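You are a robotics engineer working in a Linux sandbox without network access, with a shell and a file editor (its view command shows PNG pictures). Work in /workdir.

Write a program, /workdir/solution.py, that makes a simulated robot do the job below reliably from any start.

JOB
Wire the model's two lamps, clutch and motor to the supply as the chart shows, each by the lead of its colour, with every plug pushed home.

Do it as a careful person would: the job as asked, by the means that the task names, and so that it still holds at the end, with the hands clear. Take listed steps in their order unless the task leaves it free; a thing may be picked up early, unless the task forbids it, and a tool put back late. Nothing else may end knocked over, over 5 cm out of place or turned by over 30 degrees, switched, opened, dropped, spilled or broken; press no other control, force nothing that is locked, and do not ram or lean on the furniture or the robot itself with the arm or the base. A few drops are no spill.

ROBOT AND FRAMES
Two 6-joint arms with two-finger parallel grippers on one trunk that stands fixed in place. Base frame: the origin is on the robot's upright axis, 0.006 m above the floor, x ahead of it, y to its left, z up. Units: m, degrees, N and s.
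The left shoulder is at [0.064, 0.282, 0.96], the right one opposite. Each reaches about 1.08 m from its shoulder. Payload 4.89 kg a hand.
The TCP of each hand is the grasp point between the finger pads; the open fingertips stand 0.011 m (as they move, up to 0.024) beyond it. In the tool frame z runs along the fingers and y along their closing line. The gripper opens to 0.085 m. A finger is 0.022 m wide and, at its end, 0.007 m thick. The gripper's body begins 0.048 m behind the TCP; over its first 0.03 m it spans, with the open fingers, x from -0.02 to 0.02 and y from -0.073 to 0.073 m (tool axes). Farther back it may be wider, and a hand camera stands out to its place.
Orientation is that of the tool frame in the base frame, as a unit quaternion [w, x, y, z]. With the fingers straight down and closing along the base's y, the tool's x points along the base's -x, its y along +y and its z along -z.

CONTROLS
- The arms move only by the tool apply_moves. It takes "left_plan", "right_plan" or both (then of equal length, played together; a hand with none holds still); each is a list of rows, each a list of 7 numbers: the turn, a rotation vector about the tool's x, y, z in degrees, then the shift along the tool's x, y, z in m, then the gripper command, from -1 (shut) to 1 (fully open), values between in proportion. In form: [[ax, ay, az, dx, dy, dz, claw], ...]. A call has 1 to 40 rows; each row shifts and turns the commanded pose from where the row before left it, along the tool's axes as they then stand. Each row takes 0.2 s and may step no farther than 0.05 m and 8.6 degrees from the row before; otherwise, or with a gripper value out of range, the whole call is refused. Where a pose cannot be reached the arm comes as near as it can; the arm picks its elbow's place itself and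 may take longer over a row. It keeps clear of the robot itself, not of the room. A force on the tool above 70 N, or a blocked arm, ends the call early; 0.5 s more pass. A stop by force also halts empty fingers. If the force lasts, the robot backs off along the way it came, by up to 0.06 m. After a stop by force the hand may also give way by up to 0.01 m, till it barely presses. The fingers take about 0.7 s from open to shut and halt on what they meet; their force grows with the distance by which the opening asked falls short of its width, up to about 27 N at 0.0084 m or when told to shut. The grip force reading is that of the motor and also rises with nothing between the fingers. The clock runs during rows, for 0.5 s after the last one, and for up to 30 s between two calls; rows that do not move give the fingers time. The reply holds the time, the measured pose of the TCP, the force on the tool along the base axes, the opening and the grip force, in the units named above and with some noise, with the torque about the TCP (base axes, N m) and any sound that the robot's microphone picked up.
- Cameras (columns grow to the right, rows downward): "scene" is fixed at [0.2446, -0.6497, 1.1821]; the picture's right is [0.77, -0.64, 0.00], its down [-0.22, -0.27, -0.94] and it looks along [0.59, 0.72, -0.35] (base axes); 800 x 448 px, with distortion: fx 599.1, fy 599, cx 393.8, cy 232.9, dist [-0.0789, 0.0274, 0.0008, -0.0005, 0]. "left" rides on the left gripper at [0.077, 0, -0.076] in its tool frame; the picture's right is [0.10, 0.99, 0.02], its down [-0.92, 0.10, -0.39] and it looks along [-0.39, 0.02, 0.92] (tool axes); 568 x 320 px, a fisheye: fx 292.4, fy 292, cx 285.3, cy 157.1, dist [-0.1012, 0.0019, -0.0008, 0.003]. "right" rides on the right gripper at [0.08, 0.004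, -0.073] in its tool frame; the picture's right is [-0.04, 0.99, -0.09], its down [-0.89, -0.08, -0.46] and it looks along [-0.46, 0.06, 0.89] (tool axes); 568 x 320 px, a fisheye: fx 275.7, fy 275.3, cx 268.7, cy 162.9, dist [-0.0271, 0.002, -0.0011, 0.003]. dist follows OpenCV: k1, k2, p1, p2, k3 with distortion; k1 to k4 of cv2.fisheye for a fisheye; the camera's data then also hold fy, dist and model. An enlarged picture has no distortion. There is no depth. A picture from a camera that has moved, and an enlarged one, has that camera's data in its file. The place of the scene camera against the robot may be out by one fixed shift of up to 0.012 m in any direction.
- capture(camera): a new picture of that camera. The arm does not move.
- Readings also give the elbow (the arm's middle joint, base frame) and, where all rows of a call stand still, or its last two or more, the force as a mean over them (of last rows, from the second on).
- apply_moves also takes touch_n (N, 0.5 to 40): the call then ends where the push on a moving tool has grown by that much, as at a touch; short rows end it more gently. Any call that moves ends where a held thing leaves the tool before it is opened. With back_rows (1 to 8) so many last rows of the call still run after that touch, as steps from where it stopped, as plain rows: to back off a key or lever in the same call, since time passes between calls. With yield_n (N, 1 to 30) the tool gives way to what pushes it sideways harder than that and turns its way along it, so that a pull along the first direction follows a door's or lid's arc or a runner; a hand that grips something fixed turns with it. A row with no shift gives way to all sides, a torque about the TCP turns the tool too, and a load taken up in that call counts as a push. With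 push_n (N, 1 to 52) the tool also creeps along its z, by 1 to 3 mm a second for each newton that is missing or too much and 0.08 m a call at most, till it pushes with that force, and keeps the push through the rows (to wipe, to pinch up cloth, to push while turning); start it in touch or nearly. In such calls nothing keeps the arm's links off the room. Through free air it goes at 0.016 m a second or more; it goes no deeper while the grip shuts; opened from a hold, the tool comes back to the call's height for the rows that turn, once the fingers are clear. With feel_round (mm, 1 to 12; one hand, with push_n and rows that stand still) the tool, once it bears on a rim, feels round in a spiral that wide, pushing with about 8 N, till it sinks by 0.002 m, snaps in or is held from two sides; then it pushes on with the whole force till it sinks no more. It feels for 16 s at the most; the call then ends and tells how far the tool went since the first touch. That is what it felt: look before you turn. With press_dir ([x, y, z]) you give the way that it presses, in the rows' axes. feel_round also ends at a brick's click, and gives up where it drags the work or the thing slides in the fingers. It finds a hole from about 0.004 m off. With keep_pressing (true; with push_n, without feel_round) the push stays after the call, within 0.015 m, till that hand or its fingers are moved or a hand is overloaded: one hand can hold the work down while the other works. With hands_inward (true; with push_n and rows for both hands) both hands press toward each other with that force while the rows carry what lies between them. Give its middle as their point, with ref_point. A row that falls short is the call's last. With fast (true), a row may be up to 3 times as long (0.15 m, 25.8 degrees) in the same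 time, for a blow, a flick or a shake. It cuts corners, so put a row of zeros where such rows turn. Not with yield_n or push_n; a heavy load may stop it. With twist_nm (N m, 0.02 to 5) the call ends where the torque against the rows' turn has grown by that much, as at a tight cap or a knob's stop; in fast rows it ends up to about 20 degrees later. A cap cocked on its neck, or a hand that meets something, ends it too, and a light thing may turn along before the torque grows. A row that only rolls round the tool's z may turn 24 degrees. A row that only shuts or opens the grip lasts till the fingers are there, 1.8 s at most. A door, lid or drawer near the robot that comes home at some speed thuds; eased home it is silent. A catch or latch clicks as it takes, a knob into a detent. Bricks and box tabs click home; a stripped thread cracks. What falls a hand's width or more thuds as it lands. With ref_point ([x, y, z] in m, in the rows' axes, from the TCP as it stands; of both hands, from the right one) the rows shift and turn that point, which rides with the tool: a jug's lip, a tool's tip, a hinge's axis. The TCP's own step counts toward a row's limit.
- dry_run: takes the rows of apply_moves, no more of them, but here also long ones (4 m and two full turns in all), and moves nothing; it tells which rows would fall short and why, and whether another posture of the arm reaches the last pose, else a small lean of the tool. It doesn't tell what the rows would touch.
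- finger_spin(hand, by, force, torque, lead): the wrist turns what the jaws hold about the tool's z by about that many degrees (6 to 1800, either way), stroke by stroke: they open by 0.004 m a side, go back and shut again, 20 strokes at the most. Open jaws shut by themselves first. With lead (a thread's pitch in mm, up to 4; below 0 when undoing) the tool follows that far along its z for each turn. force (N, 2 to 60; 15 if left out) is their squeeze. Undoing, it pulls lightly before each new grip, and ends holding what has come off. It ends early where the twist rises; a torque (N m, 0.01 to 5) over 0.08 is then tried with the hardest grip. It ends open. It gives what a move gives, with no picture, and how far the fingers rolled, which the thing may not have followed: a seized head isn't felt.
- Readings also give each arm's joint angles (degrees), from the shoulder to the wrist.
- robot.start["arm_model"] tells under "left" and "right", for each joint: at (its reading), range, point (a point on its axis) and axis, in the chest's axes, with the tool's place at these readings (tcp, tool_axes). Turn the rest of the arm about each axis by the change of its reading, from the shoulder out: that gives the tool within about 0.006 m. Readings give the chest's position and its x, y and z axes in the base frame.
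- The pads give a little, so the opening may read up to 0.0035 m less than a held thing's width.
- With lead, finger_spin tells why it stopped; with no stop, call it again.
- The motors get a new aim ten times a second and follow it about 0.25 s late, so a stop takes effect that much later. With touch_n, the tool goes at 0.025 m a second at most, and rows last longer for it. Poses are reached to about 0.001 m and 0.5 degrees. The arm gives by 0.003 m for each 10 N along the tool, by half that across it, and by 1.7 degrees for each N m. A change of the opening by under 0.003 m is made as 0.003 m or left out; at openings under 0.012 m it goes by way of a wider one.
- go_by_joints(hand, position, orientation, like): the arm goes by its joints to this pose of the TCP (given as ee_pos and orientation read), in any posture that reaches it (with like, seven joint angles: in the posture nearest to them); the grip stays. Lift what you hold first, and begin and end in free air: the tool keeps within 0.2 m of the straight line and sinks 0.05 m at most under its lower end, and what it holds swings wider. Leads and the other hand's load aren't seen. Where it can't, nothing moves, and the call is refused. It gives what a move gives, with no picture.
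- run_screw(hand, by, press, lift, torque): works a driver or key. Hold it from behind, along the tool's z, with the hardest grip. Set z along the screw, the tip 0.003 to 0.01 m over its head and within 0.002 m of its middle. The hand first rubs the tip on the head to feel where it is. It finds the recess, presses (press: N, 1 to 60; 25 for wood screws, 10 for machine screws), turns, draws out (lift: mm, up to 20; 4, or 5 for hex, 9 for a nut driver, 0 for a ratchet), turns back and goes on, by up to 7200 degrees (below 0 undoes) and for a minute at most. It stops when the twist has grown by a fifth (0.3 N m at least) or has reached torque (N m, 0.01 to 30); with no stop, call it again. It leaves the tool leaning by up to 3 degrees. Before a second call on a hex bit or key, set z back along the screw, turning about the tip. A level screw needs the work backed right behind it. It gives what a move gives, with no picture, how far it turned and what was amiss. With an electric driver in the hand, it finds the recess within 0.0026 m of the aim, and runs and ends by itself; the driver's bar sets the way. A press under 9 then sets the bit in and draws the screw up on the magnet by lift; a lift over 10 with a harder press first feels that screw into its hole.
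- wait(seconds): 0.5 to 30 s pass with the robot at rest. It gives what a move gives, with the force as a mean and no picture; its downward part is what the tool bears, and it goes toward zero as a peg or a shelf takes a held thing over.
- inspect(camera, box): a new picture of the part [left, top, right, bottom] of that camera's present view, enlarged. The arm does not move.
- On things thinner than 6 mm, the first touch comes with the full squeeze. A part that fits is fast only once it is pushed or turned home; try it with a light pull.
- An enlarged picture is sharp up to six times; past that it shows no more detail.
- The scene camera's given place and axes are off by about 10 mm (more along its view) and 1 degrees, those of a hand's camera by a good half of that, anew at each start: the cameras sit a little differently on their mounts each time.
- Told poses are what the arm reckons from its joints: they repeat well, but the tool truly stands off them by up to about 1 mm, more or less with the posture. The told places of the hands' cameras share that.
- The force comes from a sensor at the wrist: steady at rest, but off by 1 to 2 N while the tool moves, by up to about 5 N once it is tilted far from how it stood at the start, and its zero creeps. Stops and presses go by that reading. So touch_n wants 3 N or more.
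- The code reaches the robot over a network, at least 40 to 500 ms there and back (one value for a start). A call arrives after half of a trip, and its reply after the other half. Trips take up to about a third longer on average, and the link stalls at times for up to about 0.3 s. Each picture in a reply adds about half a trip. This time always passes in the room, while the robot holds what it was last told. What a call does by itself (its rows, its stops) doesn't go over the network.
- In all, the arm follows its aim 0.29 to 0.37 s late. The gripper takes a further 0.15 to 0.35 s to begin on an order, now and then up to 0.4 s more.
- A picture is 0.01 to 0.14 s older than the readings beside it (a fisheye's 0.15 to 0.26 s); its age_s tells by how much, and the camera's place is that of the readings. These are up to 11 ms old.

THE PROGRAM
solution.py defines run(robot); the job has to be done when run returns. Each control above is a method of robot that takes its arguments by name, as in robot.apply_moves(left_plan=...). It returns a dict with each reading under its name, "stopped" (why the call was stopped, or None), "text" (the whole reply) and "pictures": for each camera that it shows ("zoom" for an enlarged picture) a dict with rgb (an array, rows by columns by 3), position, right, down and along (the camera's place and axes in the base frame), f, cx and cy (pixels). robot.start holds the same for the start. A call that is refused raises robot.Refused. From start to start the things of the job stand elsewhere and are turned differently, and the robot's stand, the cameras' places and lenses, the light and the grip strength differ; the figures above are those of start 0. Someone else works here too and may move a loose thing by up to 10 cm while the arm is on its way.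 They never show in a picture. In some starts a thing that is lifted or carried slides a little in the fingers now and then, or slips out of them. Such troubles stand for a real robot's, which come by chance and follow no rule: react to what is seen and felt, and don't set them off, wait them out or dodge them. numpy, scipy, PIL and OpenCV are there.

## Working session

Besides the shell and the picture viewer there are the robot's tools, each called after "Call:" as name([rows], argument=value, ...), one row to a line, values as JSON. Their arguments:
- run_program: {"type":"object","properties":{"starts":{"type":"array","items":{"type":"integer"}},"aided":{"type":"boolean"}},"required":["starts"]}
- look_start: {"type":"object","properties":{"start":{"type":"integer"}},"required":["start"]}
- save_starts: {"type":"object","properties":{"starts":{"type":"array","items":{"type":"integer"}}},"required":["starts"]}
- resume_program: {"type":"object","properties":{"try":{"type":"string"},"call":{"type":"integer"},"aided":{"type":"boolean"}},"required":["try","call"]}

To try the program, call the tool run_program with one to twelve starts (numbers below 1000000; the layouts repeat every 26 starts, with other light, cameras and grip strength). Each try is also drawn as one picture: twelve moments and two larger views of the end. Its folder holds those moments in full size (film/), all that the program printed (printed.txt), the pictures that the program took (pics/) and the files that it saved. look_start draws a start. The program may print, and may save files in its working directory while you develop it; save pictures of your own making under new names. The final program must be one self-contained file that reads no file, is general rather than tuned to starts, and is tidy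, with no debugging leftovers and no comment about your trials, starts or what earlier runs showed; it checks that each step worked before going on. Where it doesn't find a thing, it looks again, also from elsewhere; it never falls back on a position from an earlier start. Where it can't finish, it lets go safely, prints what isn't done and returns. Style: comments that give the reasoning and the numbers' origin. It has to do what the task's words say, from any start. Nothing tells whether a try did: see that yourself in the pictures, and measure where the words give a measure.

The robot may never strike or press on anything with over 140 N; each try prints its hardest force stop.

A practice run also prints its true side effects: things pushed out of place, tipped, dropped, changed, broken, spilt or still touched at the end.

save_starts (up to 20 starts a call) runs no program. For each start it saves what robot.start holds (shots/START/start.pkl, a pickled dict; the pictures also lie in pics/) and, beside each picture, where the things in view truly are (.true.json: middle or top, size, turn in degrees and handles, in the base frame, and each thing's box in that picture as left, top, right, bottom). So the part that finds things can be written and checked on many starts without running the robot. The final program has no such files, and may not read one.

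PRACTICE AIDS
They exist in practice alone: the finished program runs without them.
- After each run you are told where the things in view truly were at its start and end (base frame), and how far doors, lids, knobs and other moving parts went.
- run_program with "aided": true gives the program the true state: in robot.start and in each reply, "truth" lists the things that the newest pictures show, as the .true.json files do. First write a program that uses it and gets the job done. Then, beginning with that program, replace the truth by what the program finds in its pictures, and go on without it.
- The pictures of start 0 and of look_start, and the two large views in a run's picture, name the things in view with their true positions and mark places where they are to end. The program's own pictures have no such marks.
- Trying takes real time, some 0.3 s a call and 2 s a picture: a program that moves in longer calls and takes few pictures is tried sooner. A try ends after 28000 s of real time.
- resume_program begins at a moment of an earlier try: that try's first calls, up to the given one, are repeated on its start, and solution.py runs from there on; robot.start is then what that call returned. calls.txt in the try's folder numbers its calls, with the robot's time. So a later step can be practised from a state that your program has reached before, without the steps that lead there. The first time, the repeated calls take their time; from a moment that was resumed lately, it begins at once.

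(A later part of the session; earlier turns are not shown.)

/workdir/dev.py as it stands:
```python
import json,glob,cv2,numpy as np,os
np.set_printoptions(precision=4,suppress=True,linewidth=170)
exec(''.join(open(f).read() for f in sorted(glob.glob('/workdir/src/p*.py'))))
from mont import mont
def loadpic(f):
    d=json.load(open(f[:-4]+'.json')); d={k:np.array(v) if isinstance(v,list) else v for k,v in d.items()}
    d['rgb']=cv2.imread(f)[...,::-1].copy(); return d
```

```bash
cd /workdir && cat src/p2_rig.py src/p3_chart.py src/p4_plug.py
```

```text
# ---------------------------------------------------------------- the model

# The sockets' places along the row of boxes, leftward from the supply's middle. These
# and all other sizes are measured on the model at its nominal size; each box and plug
# grows about its own middle with the supply's socket pitch.
SOCKETS = ("roof lamp", "clutch", "supply A", "supply B", "supply C", "supply D",
           "motor", "footlight")
SOCKET_PLACES = np.array([0.2218, 0.1379, 0.0675, 0.0225, -0.0225, -0.0675, -0.1379, -0.2218])
LOADS, TERMINALS = (0, 1, 6, 7), (2, 3, 4, 5)
SOCKET_HEIGHT = 0.029
SOCKET_RADIUS = 0.004
# The row of boxes, then the lamp, clutch, motor and footlights that stand on it, as
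# ranges inward, leftward and upward from the foot of the supply's panel.
RIG_PARTS = (((0, 0.073), (-0.263, 0.263), (0, 0.061)),
             ((0.005, 0.07), (0.197, 0.247), (0.06, 0.142)),
             ((0.01, 0.062), (0.112, 0.164), (0.06, 0.11)),
             ((0.012, 0.06), (-0.175, -0.11), (0.06, 0.11)),
             ((0.015, 0.066), (-0.258, -0.186), (0.06, 0.098)))
# A work bench's usual height. It only seeds the search: a wrong value makes the row
# look larger or smaller, and the calibration then measures the true height.
USUAL_BENCH = 0.74


def dark_dots(view, level):
    """Round dark spots of a socket's size, as points at the given height."""
    grey = cv2.GaussianBlur(view.rgb[..., :2].mean(2).astype(np.float32), (0, 0), 0.7)
    darkness = 1 - grey / np.maximum(cv2.morphologyEx(grey, cv2.MORPH_CLOSE, disc(9)), 40)
    dots = []
    for outline in cv2.findContours((darkness > 0.35).astype(np.uint8), cv2.RETR_LIST,
                                    cv2.CHAIN_APPROX_NONE)[0]:
        middle, radius = cv2.minEnclosingCircle(outline)
        point = view.on_plane(middle, level * UP)
        depth = (point - view.eye) @ view.axes[:, 2]
        area = cv2.contourArea(outline) + len(outline) / 2 + 1
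        if (0.1 < depth < 1 and 0.5 < (radius + 0.5) * depth / view.f / SOCKET_RADIUS < 1.5
                and area > 0.55 * np.pi * (radius + 0.5) ** 2):
            dots.append(point)
    return np.reshape(dots, (-1, 3))


def find_socket_row(view):
    """The eight sockets' rough places, if dots in the view match six of them."""
    dots = dark_dots(view, USUAL_BENCH + SOCKET_HEIGHT)
    best, best_score = None, 0
    for a, b in itertools.permutations(dots, 2):
        if a[1] - b[1] < abs(a[0] - b[0]):
            continue
        for i, j in itertools.combinations(range(8), 2):
            leftward = (a - b) / (SOCKET_PLACES[i] - SOCKET_PLACES[j])
            if j - i < 4 or not 0.8 < np.linalg.norm(leftward) < 1.25:
                continue
            row = a + np.outer(SOCKET_PLACES - SOCKET_PLACES[i], leftward)
            miss = np.linalg.norm(row[:, None] - dots, axis=2).min(1)
            score = np.clip(1 - (miss / 0.008) ** 2, 0, 1).sum()
            if np.sum(miss < 0.006) >= 6 and score > best_score:
                best, best_score = row, score
    return best


def spot_socket(view, guess, inward, reach):
    """The pixel of an empty socket within reach of guess, or None. The panel is
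    resampled head-on, so that the socket is a disc of known size."""
    cell = 0.00025
    ticks = np.arange(-reach - 0.008, reach + 0.008, cell)
    grid = guess + ticks[None, :, None] * np.cross(UP, inward) + ticks[:, None, None] * UP
    if not view.shows(grid[::len(ticks) - 1, ::len(ticks) - 1]).all():
        return None
    patch = view.sample(view.rgb[..., :2].mean(2), grid)
    radius = np.hypot(*np.mgrid[-28:29, -28:29]) * cell
    core, ring = radius < 0.0025, (radius > 0.0055) & (radius < 0.0065)
    # The whole core has to be darker than the whole ring, which no letter is.
    smooth = cv2.GaussianBlur(patch, (0, 0), 2)
    contrast = 1 - ((cv2.dilate(smooth, core.astype(np.uint8)) + 5)
                    / (cv2.erode(smooth, ring.astype(np.uint8)) + 5))[30:-30, 30:-30]
    if contrast.max() < 0.25:
        return None
    row, column = np.add(np.unravel_index(contrast.argmax(), contrast.shape), 30)
    window = np.s_[row - 28:row + 29, column - 28:column + 29]
    weight = np.clip(0.85 - patch[window] / np.median(patch[window][ring]), 0, 0.45) * (radius < 0.0055)
    return view.project(np.tensordot(weight, grid[window]) / weight.sum())


class Rig:
    """The row of boxes, placed by its eight sockets."""

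    def __init__(self, sockets):
        self.sockets = sockets
        leftward, self.middle = np.polyfit(SOCKET_PLACES, sockets, 1)
        self.yaw = heading(leftward) - 90
        self.axes = frame(self.yaw)
        self.inward = self.axes[:, 0]
        supply = list(TERMINALS)
        self.scale = np.polyfit(SOCKET_PLACES[supply], sockets[supply] @ self.axes[:, 1], 1)[0]
        self.bench = self.middle[2] - SOCKET_HEIGHT * self.scale

    def regular(self):
        """Where the sockets would be in an exactly straight and level row."""
        places = SOCKET_PLACES * np.where(np.isin(range(8), TERMINALS), self.scale, 1)
        return self.middle + np.outer(places, self.axes[:, 1])

    def boxes(self):
        return [Box(self.point(*np.mean(part, 1)), self.axes, np.ptp(part, 1) / 2)
                for part in RIG_PARTS]

    def point(self, inward, left, up):
        """A point given from the foot of the supply's panel."""
        return np.r_[self.middle[:2], self.bench] + self.axes @ [inward, left, up]

    def seated(self, socket, short=0.0):
        """A plug in line with the socket, that much short of home."""
        back = BODY_LENGTH / 2 * self.scale + short
        return Plug(self.sockets[socket] - back * self.inward, self.axes, self.scale)

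    def local(self, points):
        return (points - self.point(0, 0, 0)) @ self.axes


def adjust(sightings, sockets):
    """Bundle adjustment: the two cameras' mount corrections and the sockets' places that
    best explain sightings of (camera, picture, sockets, pixels), and the typical miss."""
    def unpack(x):
        return x[:12].reshape(2, 6), x[12:].reshape(8, 3)

    def misses(x):
        corrections, places = unpack(x)
        out = []
        for camera, picture, indices, pixels in sightings:
            view = View(picture, corrections[camera])
            depth = (places[indices] - view.eye) @ view.axes[:, 2:]
            out.append(((view.project(places[indices]) - pixels) * depth / view.f).ravel())
        return np.concatenate(out)

    def residuals(x):
        # Priors: the mounts are told to about 0.6 degrees and 6 mm; the row is straight.
        corrections, places = unpack(x)
        return np.r_[misses(x) / 0.0003, corrections[:, :3].ravel() / 0.01,
                     corrections[:, 3:].ravel() / 0.006, (places - sockets).ravel() / 0.1,
                     (places - Rig(places).regular()).ravel() / 0.0005]

    # The second, harsher loss disregards a dot that was taken for a socket.
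    x = np.r_[np.zeros(12), sockets.ravel()]
    for loss in ("soft_l1", "cauchy"):
        x = least_squares(residuals, x, loss=loss, f_scale=2, x_scale=0.01).x
    return *unpack(x), np.median(np.abs(misses(x)))


# ---------------------------------------------------------------- the chart

# Hues of the leads and of the chart's lines, once the light's cast is taken out.
HUES = {"red": 1, "yellow": 45, "green": 137, "blue": 223}


def hue_match(hsv, colour):
    """1 near the colour's hue, fading to 0. Red and yellow are close, so they get less room."""
    room = 24 if colour in ("red", "yellow") else 40
    return np.clip((room - np.abs(wrap(hsv[..., 0] - HUES[colour]))) / 8, 0, 1)


def read_chart(view, rig):
    """For each colour its (load, terminal), and the pixels of the lines' lower ends.

    A line starts at a terminal above and ends at a load below. Terminals and loads are
    drawn in the model's order, so the ends' ranks from the left tell the wiring. None
    unless both sets of ends form an even row."""
    rgb = cv2.GaussianBlur(view.rgb.astype(np.float32), (0, 0), 0.8)
    paper = cv2.morphologyEx(rgb, cv2.MORPH_CLOSE, disc(8))
    hsv = cv2.cvtColor(rgb / (paper + 1), cv2.COLOR_RGB2HSV)
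    pixels = np.stack(np.meshgrid(*map(np.arange, rgb.shape[1::-1])), -1)
    # Heights on a plane about where the chart stands keep the bench's things out.
    places = view.on_plane(pixels, rig.point(0.25, 0, 0), rig.inward)
    _, left, up = np.moveaxis(rig.local(places), -1, 0)
    sheet = (up > 0.1) & (up < 0.38) & (np.abs(left) < 0.4)
    sheet &= paper.min(2) > 0.65 * np.percentile(paper.min(2)[sheet], 90)
    inked = ndimage.binary_erosion(sheet, iterations=6) & (hsv[..., 1] * hsv[..., 2] > 0.11)
    for box in rig.boxes():
        inked[inked] = ~box.hides(view.eye, places[inked])
    ends = []
    for colour in HUES:
        pieces, _ = ndimage.label(inked & (hue_match(hsv, colour) > 0.5), np.ones((3, 3)))
        line = (pieces > 0) & (np.bincount(pieces.ravel())[pieces] >= 20)
        if not line.any():
            return None
        tips = (line & (up < up[line].min() + 0.007), line & (up > up[line].max() - 0.007))
        ends.append([[left[tip].mean(), up[tip].mean(), *pixels[tip].mean(0)] for tip in tips])
    ranks, rows = [], np.swapaxes(ends, 0, 1)
    for row in rows:
        order = np.argsort(-row[:, 0])
        steps = np.diff(row[order, :2], axis=0)
        if np.abs(steps - steps.mean(0)).max() > 0.3 * abs(steps[:, 0].mean()):
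            return None
        ranks.append(np.argsort(order))
    wiring = {c: (LOADS[i], TERMINALS[j]) for c, i, j in zip(HUES, *ranks)}
    return wiring, rows[0][np.argsort(ranks[0]), 2:]


def triangulate(views, pixels):
    across = [np.eye(3) - np.outer(ray, ray) for ray in map(View.rays, views, pixels)]
    return np.linalg.solve(sum(across), sum(a @ view.eye for a, view in zip(across, views)))


def chart_box(views, lower_ends, rig):
    """The room that the chart's stand takes, from its lines' lower ends in two views."""
    dots = np.array([triangulate(views, pixels) for pixels in zip(*lower_ends)])
    pitch = np.linalg.norm(dots[0] - dots[3]) / 3
    axes = frame(heading(dots[0] - dots[3]) - 90)
    # The stand's half sizes and its middle, in pitches of these ends.
    half = np.array([1.0, 2.15, 1.8]) * pitch
    middle = dots.mean(0) + 0.6 * pitch * axes[:, 0]
    return Box(np.r_[middle[:2], rig.bench + half[2]], axes, half)


# ---------------------------------------------------------------- plugs and cables

# A plug is a rounded square body with a pin ahead and a black boot behind.
BODY_LENGTH, BODY_WIDTH, BODY_ROUNDING = 0.0312, 0.0155, 0.003
PIN_LENGTH, PIN_WIDTH = 0.0292, 0.0056
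BOOT_LENGTH, BOOT_WIDTH = 0.010, 0.008
CABLE_WIDTH = 0.005


class Plug(namedtuple("Plug", "middle axes scale")):
    """The middle of a plug's body, and its axes: along the pin, left and up."""

    @property
    def yaw(self):
        return heading(self.axes[:, 0])

    @property
    def pitch(self):
        return float(np.degrees(np.arcsin(self.axes[2, 0])))

    @property
    def tip(self):
        return self.along(BODY_LENGTH / 2 + PIN_LENGTH)

    def along(self, distance):
        return self.middle + np.multiply.outer(distance, self.axes[:, 0]) * self.scale

    def body(self, grown=0.0):
        half = np.array([BODY_LENGTH, BODY_WIDTH, BODY_WIDTH]) / 2 * self.scale
        return Box(self.middle, self.axes, half + grown)

    def boxes(self):
        """The body, and a thin box from the pin's tip to the boot's end."""
        half = np.array([(PIN_LENGTH + BODY_LENGTH + BOOT_LENGTH) / 2, 0.003, 0.003])
        return [self.body(), Box(self.along((PIN_LENGTH - BOOT_LENGTH) / 2), self.axes, half)]

    def carried(self, before, after):
        """Where the plug goes with a hand that moves from one pose to another."""
        turn = after.axes @ before.axes.T
        return Plug(after.p + turn @ (self.middle - before.p), turn @ self.axes, self.scale)


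class Colours:
    """A view's colours, with the cast taken out by the bench's grey."""

    def __init__(self, view, grey):
        self.view = view
        rgb = cv2.GaussianBlur(view.rgb.astype(np.float32), (0, 0), 0.6) / np.float32(grey)
        self.hsv = cv2.cvtColor(rgb, cv2.COLOR_RGB2HSV)
        self.brightness = self.hsv[..., 2]
        self.leads = np.float32(np.max([self.purity(colour) for colour in HUES], axis=0) > 0.25)

    def bare(self, points):
        """Whether the view shows plain grey bench at these points."""
        return ((self.view.sample(self.hsv[..., 1], points) < 0.22)
                & (self.view.sample(self.brightness, points) > 0.35))

    def strength(self, colour):
        """How much of the colour each pixel has; the bench's brightness counts 1."""
        return hue_match(self.hsv, colour) * self.hsv[..., 1] * self.brightness

    def purity(self, colour):
        """Like strength, but hardly changed by shade; the offset quiets dark noise."""
        return self.strength(colour) / (self.brightness + 0.12)


def bench_grey(view, rig):
    """The colour of the bench top before the supply."""
    patch = np.array([rig.point(-i, j, 0) for i in np.linspace(0.03, 0.12, 10)
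                      for j in np.linspace(-0.15, 0.15, 20)])
    patch = patch[view.shows(patch)]
    return np.array([np.median(view.sample(view.rgb[..., c], patch)) for c in range(3)])


def outline(view, plug, count=96):
    """Points around the body's silhouette, and their outward normals, in pixels."""
    ball = unit([v for v in itertools.product((-1, -0.4, 0, 0.4, 1), repeat=3) if any(v)])
    skin = plug.body(-BODY_ROUNDING).corners()[:, None] + BODY_ROUNDING * ball
    hull = cv2.convexHull(view.project(skin.reshape(-1, 3)).astype(np.float32))[:, 0]
    hull = np.vstack([hull, hull[:1]])
    run = np.r_[0, np.cumsum(np.linalg.norm(np.diff(hull, axis=0), axis=1))]
    at = np.arange(count) * run[-1] / count
    points = np.column_stack([np.interp(at, run, hull[:, i]) for i in (0, 1)])
    normals = unit(np.roll(points, -1, 0) - np.roll(points, 1, 0)) @ [[0, -1], [1, 0]]
    return points, normals * np.sign(np.sum(normals * (points - points.mean(0))))


def edge_rays(view, purity, plug, reach, screens=()):
    """Rays to where the colour ends, within reach of the plug's expected silhouette,
    and the share of the silhouette on which such an edge shows."""
    points, normals = outline(view, plug)
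    per_metre = view.f / ((plug.middle - view.eye) @ view.axes[:, 2])
    # The boot and the cable cover a part of the silhouette.
    tail = view.project(plug.along(-BODY_LENGTH / 2 - np.linspace(0, 0.025, 14)))
    free = np.linalg.norm(points[:, None] - tail, axis=2).min(1) > 0.0048 * per_metre
    behind = view.eye + view.rays(points) * (np.linalg.norm(plug.middle - view.eye) + 0.02)
    for box in screens:
        free &= ~box.hides(view.eye, behind)
    if not free.any():
        return [], 0.0
    points, normals = points[free], normals[free]
    blur = max(0.8, 0.00012 * per_metre)
    offsets = np.arange(-1, 1.001, 1 / 40) * (reach * per_metre + 2 * blur)
    profiles = lookup(purity, points[:, None] + offsets[:, None] * normals[:, None])
    sigma = blur / (offsets[1] - offsets[0])
    drops = -ndimage.gaussian_filter1d(profiles, sigma, order=1, mode="nearest") * sigma * 2.5
    best = (drops * (1 - 0.5 * (offsets / offsets[-1]) ** 2)).argmax(1)
    edges = points + offsets[best, None] * normals
    inside = np.all((edges > 3) & (edges < np.subtract(purity.shape[::-1], 4)), axis=1)
    clear = (drops[np.arange(len(best)), best] > 0.07) & inside
    return view.rays(edges[clear]), clear.mean()


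def grazing(view, rays, plug):
    """How far each ray passes outside the body; zero on its true silhouette."""
    depths = np.linalg.norm(plug.middle - view.eye) + np.arange(-0.02, 0.02, 0.0006)
    points = view.eye + depths[:, None, None] * rays
    return plug.body(-BODY_ROUNDING).distance(points).min(0) - BODY_ROUNDING


def fit_plug(colours, colour, guess, leeway, reach=0.003, screens=()):
    """Fit the body to the colour's edges. leeway is how far it may well be from guess:
    along its three axes, then about them. Gives the plug and the share of its silhouette
    that lies on an edge."""
    view, purity, leeway = colours.view, colours.purity(colour), np.array(leeway)

    def placed(x):
        turn = Rotation.from_rotvec(x[3:] * leeway[3:], degrees=True).as_matrix()
        return Plug(guess.middle + guess.axes @ (x[:3] * leeway[:3]), guess.axes @ turn, guess.scale)

    # An edge is good to half a pixel, and the body's shape to 0.1 mm.
    noise = 0.0001 + 0.5 * np.linalg.norm(guess.middle - view.eye) / view.f
    x = np.zeros(6)
    for band in sorted({reach, 0.003, 0.0015, 0.0008}, reverse=True):
        rays, share = edge_rays(view, purity, placed(x), band, screens)
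        if len(rays) < 12:
            return guess, 0.0
        x = least_squares(lambda x: np.r_[grazing(view, rays, placed(x)) / noise / 2, x], x,
                          loss="soft_l1", diff_step=1e-3, max_nfev=15).x
    return placed(x), share * np.mean(np.abs(grazing(view, rays, placed(x))) < 3 * noise)


def apart(options):
    """Of (score, plug) options, best first, those that overlap no better one."""
    kept = []
    for score, plug in sorted(options, key=lambda option: -option[0]):
        if all(other.body(0.004).distance(plug.middle) > 0 for _, other in kept):
            kept.append((score, plug))
    return kept


def spot_plugs(colours, colour, middles, scale):
    """Plugs that lie flat with their middles among the given points, best first.

    A plug shows as an evenly coloured top, then a dark gap for the boot, then colour
    again for the cable, with no colour on the pin or on at least one side."""
    view, strength = colours.view, colours.strength(colour)
    top, rear = BODY_WIDTH / 2, -BODY_LENGTH / 2
    middles = middles[view.sample(strength, middles + top * UP) > 0.2]
    probes = {"top": [(x, y, top) for x in (-0.012, -0.004, 0.004, 0.012) for y in (-0.0045, 0.0045)],
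              "boot": [(rear - x, 0, 0.003) for x in (0.005, 0.0075)],
              "cable": [(rear - BOOT_LENGTH - 0.006, y, 0) for y in (-0.002, 0, 0.002)],
              "pin": [(-rear + x, 0, 0.002) for x in (0.009, 0.016, 0.023)],
              "sides": [(x, y, 0) for y in (-0.014, 0.014) for x in (-0.01, 0, 0.01)]}
    options = []
    for yaw in range(0, 360, 8):
        axes = frame(yaw)
        at = {k: middles[:, None] + scale * np.array(v) @ axes.T for k, v in probes.items()}
        seen = {k: view.sample(strength, points) for k, points in at.items()}
        level = seen["top"].mean(1) + 1e-6
        share = {k: np.minimum(v / level[:, None], 1) for k, v in seen.items()}
        sides = share["sides"].reshape(-1, 2, 3).mean(2)
        dimness = (view.sample(colours.brightness, at["boot"]).mean(1)
                   / (view.sample(colours.brightness, at["top"]).mean(1) + 1e-6))
        score = (share["top"].min(1) - share["boot"].mean(1) - 0.7 * dimness
                 + 0.6 * np.minimum(share["cable"].max(1), 0.7) - 0.4 * share["pin"].mean(1)
                 - 0.4 * sides.min(1) - 0.15 * sides.max(1))
        options += [(score[i], Plug(middles[i], axes, scale)) for i in np.flatnonzero(score > 0.5)]
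    return apart(options)


def coloured_points(room, colours, colour, height):
    """Every other pixel of that colour, as a point at that height over the bench."""
    view, rig = colours.view, room.rig
    pixels = 2 * np.argwhere(colours.strength(colour)[::2, ::2] > 0.2)[:, ::-1]
    points = view.on_plane(pixels, rig.point(0, 0, height))
    return points[(np.abs(rig.local(points)) < (0.38, 0.8, 1)).all(1) & ~room.hides(view, points)]


def find_plugs(room, colours, colour):
    """The plugs of that colour that lie on the bench in this view, best first."""
    middles = coloured_points(room, colours, colour, BODY_WIDTH) - BODY_WIDTH / 2 * UP
    plugs = []
    for score, guess in spot_plugs(colours, colour, middles, room.rig.scale)[:4]:
        plug, share = fit_plug(colours, colour, guess, (0.003, 0.003, 0.0003, 1, 1, 8))
        around = plug.middle + 0.03 * np.array([ahead(yaw) for yaw in range(0, 360, 15)])
        if share > 0.6 and score + share > 1.45 and colours.bare(around).mean() > 0.35:
            plugs.append(plug)
    return plugs


def find_cable(room, colours, colour):
    """Straight bits of cable with bare bench for a finger on each side. They are given
    in the form of plugs, so that they can be taken and carried in the same way."""
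    points = coloured_points(room, colours, colour, CABLE_WIDTH / 2)
    along = np.outer(np.linspace(-0.012, 0.012, 5), (1, 0, 0))
    beside = np.array([(x, y, 0) for x in (-0.012, 0, 0.012) for y in (-0.016, -0.008, 0.008, 0.016)])
    purity, options = colours.purity(colour), []
    for yaw in range(-90, 90, 10):
        axes = frame(room.rig.yaw + yaw)
        score = (colours.view.sample(purity, points[:, None] + along @ axes.T).min(1)
                 * colours.bare(points[:, None] + beside @ axes.T).all(1))
        options += [(score[i], Plug(points[i], axes, 1.0)) for i in np.flatnonzero(score > 0.25)]
    return [bit for _, bit in apart(options)]


def standing_out(rig, colours, colour, socket, screens=()):
    """How far a plug of that colour is short of home in the socket; None without one."""
    plug, share = max((fit_plug(colours, colour, rig.seated(socket, short),
                                (0.004, 0.0007, 0.0005, 10, 1, 1), screens=screens)
                       for short in np.arange(0, 0.021, 0.005)), key=lambda fit: round(fit[1], 1))
    log("  stands", socket, "%.2f" % share, mm((rig.seated(socket).middle - plug.middle) @ rig.inward), quiet=True)
    return (rig.seated(socket).middle - plug.middle) @ rig.inward if share > 0.45 else None
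```

```bash
cd /workdir && cat src/p5_room.py src/p6_plan.py; cat ed.py rv.py mont.py
```

```text
# ---------------------------------------------------------------- room to move

@functools.lru_cache(None)
def hand_shape(opening):
    """Balls (x, y, z, radius), in the tool's axes, that cover the fingers with their
    links, then the gripper's body, the wrist and the camera with its bracket."""
    balls = []
    for up in (0, 0.008, 0.016, 0.026, 0.038, 0.05, 0.062, 0.075, 0.09):
        thick = np.interp(up, (0, 0.02, 0.05, 0.09), (0.007, 0.01, 0.033, 0.05))
        wide = np.interp(up, (0.035, 0.07), (0.011, 0.02))
        balls += [(x * wide, side * min(opening / 2 + y * thick, 0.075), fingertip(opening) - up, 0)
                  for x in (-1, 0, 1) for y in (0, 0.5, 1) for side in (-1, 1)]
    balls += [(0, 0, z, 0.04) for z in (-0.1, -0.13, -0.16)]
    balls += [(0, 0, z, 0.065) for z in (-0.22, -0.27)]
    balls += [(0.08, 0, -0.08, 0.028), (0.06, 0, -0.12, 0.028)]
    return np.array(balls)


def pads(pose, opening):
    """The two finger pads, each half a millimetre larger all round."""
    half = np.array([0.0115, 0.004, 0.02])
    return [Box(pose.p + pose.axes @ [0, side * (opening / 2 + 0.0035), fingertip(opening) - 0.0195],
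                pose.axes, half) for side in (-1, 1)]


class Room:
    """The things that a hand has to keep clear of."""

    def __init__(self, rig):
        self.rig = rig
        self.fixed = rig.boxes()
        self.plugged = set()

    @property
    def boxes(self):
        return self.fixed + [box for socket in self.plugged for box in self.rig.seated(socket).boxes()]

    def clearance(self, pose, opening, others=()):
        balls = hand_shape(round(opening, 3))
        points = pose.p + balls[:, :3] @ pose.axes.T
        return min((box.distance(points) - balls[:, 3]).min() for box in (*self.boxes, *others))

    def hides(self, view, points):
        return np.any([box.hides(view.eye, points) for box in self.boxes], axis=0)

    def passable(self, arm, way):
        """Whether the arm reaches all along the way and passes everything by 15 mm, or
        by half as much as the way's own ends do."""
        opening = max(arm.opening, arm.width)
        poses = [a.toward(b, share) for a, b in zip(way, way[1:]) for share in np.linspace(0, 1, 14)]
        ends = min(self.clearance(way[0], opening), self.clearance(way[-1], opening))
        needed = min(0.015, ends / 2, ends - 0.002)
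        return all(arm.reaches(pose, 0.003) and self.clearance(pose, opening) > needed
                   for pose in poses[1:])

    def route(self, arm, goal):
        """Poses that lead to goal: straight if there is room, else drawn back along the
        fingers at both ends, and higher or nearer to the robot in between."""
        start, goal = arm.pose, arm.unwound(goal)
        ways = []
        if min(start.p[2], goal.p[2]) > self.rig.bench + 0.13 or np.linalg.norm(goal.p - start.p) < 0.05:
            ways.append([goal])
        for nearer, height in itertools.product((0, 0.08, 0.2), (0.14, 0.2, 0.28)):
            between = [arm.within_reach(pose.backed(max(0, self.rig.bench + height - pose.p[2]))
                                        .moved(-nearer * self.rig.inward)) for pose in (start, goal)]
            ways.append([*between, goal])
        return next((way for way in ways if self.passable(arm, [start, *way])), None)


def finger_pose(point, yaw, tilt, lean, opening, bench):
    """The pose in which the fingers' middle line runs through point, and their tips
    stand 4.5 mm past it, or their lowest corner 0.8 mm over the bench."""
    pose = Pose(point, yaw, tilt, lean)
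    x, y, z = np.abs(pose.axes[2])
    room = (point[2] - bench - 0.0008 - 0.011 * x - (opening / 2 + 0.007) * y) / z
    return pose.backed(fingertip(BODY_WIDTH) - min(0.0045, room))


def clutter(colours, plug, point, width, opening):
    """The share of the bench between the plug and a finger's back that leads cover."""
    spots = np.array([[point + plug.axes @ [x, side * y, -0.003]
                       for x in np.linspace(-0.012, 0.012, 7)
                       for y in np.linspace(width / 2 + 0.0027, opening / 2 + 0.008, 6)]
                      for side in (-1, 1)])
    covered = colours.view.sample(colours.leads, spots) > 0.5
    return (covered & ~plug.body(0.0015).hides(colours.view.eye, spots)).mean(1).max()


# Where a plug can be held, as (place along it, width there, opening, cost). Only its body
# is firm enough for the push; the pin or the boot will do to draw it out of a tight spot.
HOLDS = ((-0.001, BODY_WIDTH, 0.03, 0), (-0.001, BODY_WIDTH, 0.021, 0.3),
         (-0.007, BODY_WIDTH, 0.03, 0.4), (-0.007, BODY_WIDTH, 0.021, 0.7),
         (0.032, PIN_WIDTH, 0.018, 0.6), (0.032, PIN_WIDTH, 0.009, 1.0),
         (-0.031, BOOT_WIDTH, 0.018, 0.8))
CABLE_HOLDS = ((0, CABLE_WIDTH, 0.02, 2),)
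# A tilt of 20 degrees keeps the gripper's body off the lamp when the plug is home. More
# tilt reaches farther, until at 35 degrees the camera meets the bench.
TILTS = (20, 14, 27, 33, 0, -15)
LEANS = (0, -12, 12, -24, 24)

# A plug or a bit of cable as it was seen, with the other loose plugs' boxes in that view.
Sighting = namedtuple("Sighting", "plug colours others holds")
Grasp = namedtuple("Grasp", "cost pose opening width tilt firm")


def grasps(room, arm, sighting):
    """All ways in which the arm can take what was sighted."""
    plug, colours, others, holds = sighting
    own = heading(plug.middle - arm.base)
    # A plug that points at the shoulder is taken askew; the pads turn it as they shut.
    yaw = own + np.clip(wrap(plug.yaw - own), -155, 155)
    near = [box for box in others if box.distance(plug.middle) < 0.08]
    for place, width, opening, hold_cost in holds:
        point = plug.along(place)
        hold_cost += 6 * clutter(colours, plug, point, width, opening)
        if opening - width < 0.002 + 0.022 * abs(np.tan(np.radians(yaw - plug.yaw))):
            continue
        for tilt, lean in itertools.product(TILTS, LEANS):
            pose = finger_pose(point, yaw, tilt + plug.pitch, lean, opening, room.rig.bench)
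            short = np.linalg.norm(pose.p - point) - fingertip(BODY_WIDTH)
            if (pose.tilt > 35 or short > 0.003
                    or not (arm.reaches(pose) and arm.reaches(pose.backed(0.06)))):
                continue
            gap = min(room.clearance(pose.backed(back), opening, near) for back in (0, 0.02, 0.06))
            if gap > 0.0005:
                cost = (hold_cost + abs(tilt - 20) / 30 + abs(lean) / 60
                        + max(0, short + 0.002) / 0.005 + 2 * max(0, 1 - gap / 0.008) ** 2)
                firm = width == BODY_WIDTH and tilt > 10 and abs(lean) < 15
                yield Grasp(cost, pose, opening, width * plug.scale, tilt, firm)


# ---------------------------------------------------------------- what to move next

# Plugs travel in a lane this far before the panel, about midway to the bench's edge.
LANE = -0.085
# A lead is 0.34 m long. It is stiff enough to tow its other plug from 0.23 m on, and a
# plug is taken no farther than 0.3 m from the socket that holds the other one.
LEASH, TETHER = 0.23, 0.3
# Places, inward and leftward, where a plug may be laid down to be taken again.
SPOTS = [(inward, left) for inward in (-0.075, 0, 0.07) for left in np.arange(-0.6, 0.61, 0.04)]
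# Plans are weighed by cost. An easy one has about 1, an extra move adds 2, and leaving
# a plug where it is hard to take adds 4.
GOOD_PLAN = 3
MOST_MOVES = 14

Plan = namedtuple("Plan", "cost arm sighting grasp socket track")


def towed(point, tug, leash):
    """Where a point on a leash ends when the leash's other end is at tug."""
    return tug + (point - tug) * min(1, leash / (np.linalg.norm(point - tug) + 1e-9))


def hemmed_in(room, point):
    """0 where a hand has room for a plug that lies any way round, rising to 1 by a box."""
    gap = min(box.distance(point + 0.01 * UP) for box in room.boxes)
    return np.clip((0.075 - gap) / 0.04, 0, 1)


class Lead:
    def __init__(self, colour, sockets, room):
        self.colour, self.sockets, self.room = colour, sockets, room
        self.last_seen = [room.rig.point(0.15, 0, 0)]
        self.failed = []
        self.moves = 0

    @property
    def open(self):
        return [socket for socket in self.sockets if socket not in self.room.plugged]

    @property
    def anchors(self):
        """The feet of the sockets that hold the lead."""
        rig = self.room.rig
        return [np.r_[rig.sockets[socket][:2], rig.bench]
                for socket in self.room.plugged.intersection(self.sockets)]

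    def turn(self):
        """A lead that is begun goes first, then the one nearest to the panel's front,
        which lies in the others' way. One that needs room, or gives trouble, waits."""
        inward, left, _ = self.room.rig.local(np.mean(self.last_seen, axis=0))
        cramped = max(hemmed_in(self.room, point) for point in self.last_seen) * (inward > 0.05)
        return self.moves // 5, len(self.open), abs(left) + 2 * max(inward + 0.03, 0) + 0.5 * cramped


class Planner:
    """Gathers views of one lead and weighs the ways to go on with it: a plug into a
    socket, or a plug or the cable to a place on the bench from which that goes better."""

    def __init__(self, room, arms, lead):
        self.room, self.rig, self.arms, self.lead = room, room.rig, arms, lead
        self.views, self.sightings = [], []

    def add_view(self, colours, plugs):
        if colours is None:
            return
        self.views.append(colours)
        for plug in plugs[self.lead.colour]:
            if len(self.sightings) < len(self.lead.open) and all(
                    old.plug.body(0.004).distance(plug.middle) > 0 for old in self.sightings):
                others = [box for each in plugs.values() for other in each if other is not plug
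                          for box in other.boxes()]
                self.sightings.append(Sighting(plug, colours, others, HOLDS))

    def best(self, thorough=False):
        """The cheapest plan, or None. Only a thorough search thinks of the cable."""
        plans = [plan for sighting in self.sightings for plan in self.plans(sighting, self.arms)]
        if thorough and not any(plan.cost < 2 * GOOD_PLAN for plan in plans):
            plans += [plan for bit in self.cable_bits() for plan in self.plans(bit, self.arms)]
        return min(plans, key=lambda plan: plan.cost, default=None)

    def revised(self, plan, sighting):
        """The plan made anew for a closer sighting of the same thing."""
        self.sightings = [sighting if old is plan.sighting else old for old in self.sightings]
        plans = list(self.plans(sighting, [plan.arm]))
        if not plans:
            raise Failed("there is no room for the fingers")
        return min(plans, key=lambda plan: plan.cost)

    def cable_bits(self):
        """The few bits of cable that are nearest to a loose plug, or if none is seen,
        farthest from the sockets."""
        bits = [Sighting(bit, colours, [], CABLE_HOLDS) for colours in self.views
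                for bit in find_cable(self.room, colours, self.lead.colour)]
        bits = [bit for bit in bits
                if all(np.linalg.norm(bit.plug.middle - p) > 0.03 for p in self.lead.failed)]
        start = np.mean(self.lead.anchors or [self.rig.middle], axis=0)
        return sorted(bits, key=lambda bit: min(
            (np.linalg.norm(bit.plug.middle - seen.plug.along(-0.06)) for seen in self.sightings),
            default=-np.linalg.norm(bit.plug.middle - start)))[:16:2]

    def ways_to_take(self, sighting, arm):
        """Grasps, cheapest first; each failure with one counts against it."""
        return sorted((grasp._replace(cost=grasp.cost + sum(
            np.linalg.norm(grasp.pose.p - p) < 0.004 for p in self.lead.failed))
            for grasp in grasps(self.room, arm, sighting)), key=lambda grasp: grasp.cost)

    def serves(self, arm, socket, tilt):
        """Whether the arm can push a plug into the socket, holding it at that tilt."""
        beyond = self.rig.seated(socket, -0.008).middle
        return arm.reaches(finger_pose(beyond, self.rig.yaw, tilt, 0, BODY_WIDTH, self.rig.bench))

    def track(self, start, end):
        """Points on the bench by which a plug gets from start to end, 0.1 m clear of the
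        row's end as far as the lead allows."""
        rig = self.rig
        (inward, left, _), (end_inward, end_left, _) = rig.local(start), rig.local(end)
        if inward > -0.04 and abs(left) + inward > 0.24:
            wide = np.sign(left) * max(abs(left), np.sign(left) * end_left, 0.36)
            corners = [rig.point(inward, wide, 0), rig.point(end_inward, wide, 0)]
        else:
            corners = [rig.point(min(end_inward, LANE), left, 0)]
        for anchor in self.lead.anchors:
            corners = [towed(corner, anchor, max(TETHER, np.linalg.norm(start - anchor)))
                       for corner in corners]
        return [*corners, end]

    def awkwardness(self, point):
        """0 where a plug is easy to take, rising to 1 by a box or at the end of the reach."""
        far = min(np.linalg.norm((point - arm.base)[:2]) for arm in self.arms)
        return max(hemmed_in(self.room, point), min((far - 0.97) / 0.06, 1))

    def trailing_cost(self, mate, stuck, way, leash):
        """What speaks against towing the plug at mate behind this way."""
        point, snag = mate, False
        for a, b in zip(way, way[1:]):
            for share in np.linspace(0, 1, 8):
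                point = towed(point, a + share * (b - a), leash)
                snag |= self.room.fixed[0].distance(point + 0.01 * UP) < -0.005
        left_stuck = stuck and np.linalg.norm(point - mate) < 0.06
        crowded = any(np.linalg.norm(point - self.rig.seated(socket, 0.08).middle) < 0.07
                      for socket in self.room.plugged)
        return 4 * max(self.awkwardness(point), left_stuck) + 4 * snag + crowded

    @functools.lru_cache(1)
    def spots(self, views):
        """(place, cost) of the spots that the views show free, but for the lead itself."""
        rig, free_spots = self.rig, []
        patch = np.mgrid[-0.04:0.05:16j, -0.035:0.035:13j, :1].reshape(3, -1).T @ rig.axes.T
        own = [colours.purity(self.lead.colour) for colours in views]
        for inward, left in SPOTS:
            spot, free = rig.point(inward, left, 0), 0
            for colours, purity in zip(views, own):
                bare = colours.bare(spot + patch)
                if bare.mean() > 0.6:
                    free = max(free, np.mean(bare | (colours.view.sample(purity, spot + patch) > 0.1)))
            useful = any(arm.reaches(Pose(spot, rig.yaw, 20).backed(0.03), 0.03) and self.serves(arm, socket, 27)
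                         for arm in self.arms for socket in self.lead.open)
            if free > 0.75:
                free_spots.append((spot, 8 * (1 - free) + 4 * self.awkwardness(spot) + 4 * (not useful)
                                   + 8 * (inward + 0.075) + abs(abs(left) - 0.36)))
        return free_spots

    def places_for(self, arm, slack):
        """The spots that the arm reaches well, within slack of the lead's socket."""
        return [(spot, cost) for spot, cost in self.spots(tuple(self.views))
                if arm.reaches(Pose(spot, self.rig.yaw, 10).backed(0.08))
                and all(np.linalg.norm(spot - anchor) < slack for anchor in self.lead.anchors)]

    def refuge(self, arm, start):
        """The track to the best spot for a plug that cannot be put in as it is held."""
        places = self.places_for(arm, TETHER)
        return places and self.track(start, min(
            places, key=lambda place: place[1] + 3 * np.linalg.norm(place[0] - start))[0])

    def plans(self, sighting, arms):
        rig, lead, start = self.rig, self.lead, sighting.plug.middle
        mate = min((other for other in self.sightings if other is not sighting),
                   key=lambda other: np.linalg.norm(other.plug.middle - start), default=None)
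        stuck = mate and not any(grasp.firm and grasp.cost < GOOD_PLAN for arm in self.arms
                                 for grasp in grasps(self.room, arm, mate))
        leash, slack = LEASH, TETHER
        if sighting.holds is CABLE_HOLDS:
            leash = np.linalg.norm(mate.plug.middle - start) if mate else 0
            slack = max((np.linalg.norm(start - anchor) for anchor in lead.anchors), default=0)
        for arm in arms:
            options = self.ways_to_take(sighting, arm)
            goals = [(None, spot, 2 + 0.5 * lead.moves + cost + 2 * (np.linalg.norm(spot - start) < 0.05), options)
                     for spot, cost in self.places_for(arm, slack)]
            goals += [(socket, rig.point(LANE, rig.local(rig.sockets[socket])[1], 0), 0,
                       [grasp for grasp in options if grasp.firm and self.serves(arm, socket, grasp.tilt)])
                      for socket in lead.open]
            for socket, end, cost, suitable in goals:
                if suitable:
                    track = self.track(start, end)
                    if mate:
                        cost += self.trailing_cost(mate.plug.middle, stuck, [start, *track], leash)
                    yield Plan(cost + suitable[0].cost + np.linalg.norm(start - arm.base),
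                               arm, sighting, suitable[0], socket, track)


class Ed:
    def __init__(s,p): s.p='/workdir/'+p; s.s=open(s.p).read()
    def __enter__(s): return s
    def __exit__(s,*a):
        if a[0] is None: open(s.p,'w').write(s.s)
    def sub(s,a,b,new):
        i=s.s.index(a); j=s.s.index(b,i) if b else len(s.s); s.s=s.s[:i]+new+s.s[j:]
    def rep(s,a,b):
        assert a in s.s,a; s.s=s.s.replace(a,b)
from dev import *
import pickle,re,sys
class Run:
    def __init__(s,name):
        s.d=glob.glob(f'/workdir/runs/{name}')[0]; s.o=pickle.load(open(s.d+'/out.pkl','rb')); s.rig=Rig(s.o['sockets']); s.room=Room(s.rig); s.room.fixed=[Box(*b) for b in s.o['boxes']][:6]
        s.zooms=sorted(glob.glob(s.d+'/pics/*zoom.png'),key=lambda f:int(os.path.basename(f).split('_')[0])); s.pos=np.array([json.load(open(f[:-4]+'.json'))['position']+[json.load(open(f[:-4]+'.json'))['f']*1e-4] for f in s.zooms])
        s.rep={int(b.split()[0]):b for b in ('\n'+open(s.d+'/replies.txt').read()).split('\n#')[1:]}
        s.insp=[k for k,b in s.rep.items() if b.split()[1]=='inspect']
    def view(s,i):
        v=s.o['views'][i]; f=s.zooms[s.insp.index(v['call'])]
        return View(dict(v['picture'],rgb=cv2.imread(f)[...,::-1].copy()),v['correction'])
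    def colours(s,i): return Colours(s.view(i),s.o['views'][i]['grey'])
    def img(s,i,mark=True):
        v=s.view(i); im=v.rgb[...,::-1].copy(); h=s.o['views'][i]['held']
        if mark:
            for u in v.project(s.rig.sockets): cv2.drawMarker(im,tuple(np.clip(u,-999,999).round().astype(int)),(255,0,255),0,7)
            if h: cv2.drawMarker(im,tuple(v.project(Plug(*h).tip).round().astype(int)),(255,255,0),0,7)
        im=np.ascontiguousarray(im[::-1,::-1]); cv2.putText(im,'%s v%d'%(s.d.split('start')[-1],i),(5,30),0,1,(255,255,255),2); return im
    def calls(s,a,b,arm):
        for k in range(a,b+1):
            t=s.rep[k]
            if arm+'_ee_pos' not in t: continue
            g=lambda n:np.array(eval(re.search(arm+'_'+n+r': (\[.*?\]|[-\d.]+)',t).group(1)))
            w,x,y,z=g('orientation'); e=Rotation.from_matrix(s.rig.axes.T@Rotation.from_quat([x,y,z,w]).as_matrix()@np.diag([-1,1,-1])).as_euler('ZYX',degrees=True)
            print(k,(s.rig.local(g('ee_pos'))*1e3).round(1),e.round(1),'F',(g('contact_force')@s.rig.axes).round(1),'M',(g('moment')@s.rig.axes).round(2),'w',g('width'),t.split('\n')[0].split('{')[1][:26],*re.findall('heard.*',t))
def true_plug(r,i,near):
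    T=r.o['views'][i]['truth']; T=T['things'] if isinstance(T,dict) and 'things' in T else T
    T=[t for t in T if 'plug' in t['name']]
    t=min(T,key=lambda t:np.linalg.norm(np.array(t['centre'])-0.0146*ahead(t['yaw']+90)-near))
    return t['name'].split()[0],Plug(np.array(t['centre'])-PIN_LENGTH/2*r.rig.scale*ahead(t['yaw']+90),frame(t['yaw']+90),r.rig.scale),t
def heldimg(r,i,size=(190,130)):
    v=r.o['views'][i]; P=Pose(*v['pose']); C=r.colours(i); col,p,t=true_plug(r,i,P.backed(-0.02).p); V=C.view
    q,sh=fit_plug(V,C.strength(col),Plug(*v['held']),(0.003,0.0005,0.003,0.3,8,0.3)); im=V.rgb[...,::-1].copy()
    for u in outline(V,p)[0]: cv2.circle(im,tuple(u.round().astype(int)),1,(255,255,255),-1)
    for u in V.project(V.eye+edge_rays(V,C.strength(col),q,0.0008)[0]): cv2.circle(im,tuple(u.round().astype(int)),1,(255,0,255),-1)
    u=V.project(p.middle).astype(int); return im[max(0,u[1]-size[0]):u[1]+size[0],max(0,u[0]-size[1]):u[0]+size[1]][::-1,::-1]
def fake_job(r,i):
    class R: start=pickle.load(open('/workdir/shots/%d/start.pkl'%(int(r.d.split('start')[-1])%26),'rb'))
    j=Job(R); j.rig=r.rig; j.room=r.room; v=r.o['views'][i]; j.room.plugged=set(v['home']); j.leads=[Lead(*e,j.room) for e in {'red':(0,3),'yellow':(1,4),'blue':(6,2),'green':(7,5)}.items()]
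    return j,j.arms[v['arm']=='right']
def set_arm(r,arm,k):
    t=r.rep[k]; arm._take({n:eval(re.search(n+r': (\[.*?\]|[-\d.]+)',t).group(1)) for n in (arm.name+'_'+x for x in ('orientation','ee_pos','contact_force','width'))})
import sys, cv2, numpy as np
def mont(files, cols, out, scale=1.0, crop=None):
    ims=[]
    for f in files:
        im=cv2.imread(f) if isinstance(f,str) else f
        if crop: im=im[crop[1]:crop[3],crop[0]:crop[2]]
        im=cv2.resize(im,None,fx=scale,fy=scale,interpolation=cv2.INTER_AREA if scale<1 else cv2.INTER_CUBIC)
        if isinstance(f,str): cv2.putText(im,f[-32:],(3,12),0,0.4,(0,255,255),1)
        ims.append(im)
    h=max(i.shape[0] for i in ims); w=max(i.shape[1] for i in ims)
    rows=(len(ims)+cols-1)//cols
    o=np.zeros((rows*h,cols*w,3),np.uint8)
    for k,i in enumerate(ims):
        o[k//cols*h:k//cols*h+i.shape[0],k%cols*w:k%cols*w+i.shape[1]]=i
    cv2.imwrite(out,o)
if __name__=='__main__':
    mont(sys.argv[4:],int(sys.argv[1]),sys.argv[3],float(sys.argv[2]))
```

```bash
cd /workdir; ls runs | tail -8
```

```text
012_start22
012_start3
013_start1
014_start1
015_start1
015_start2
015_start5
015_start7
```

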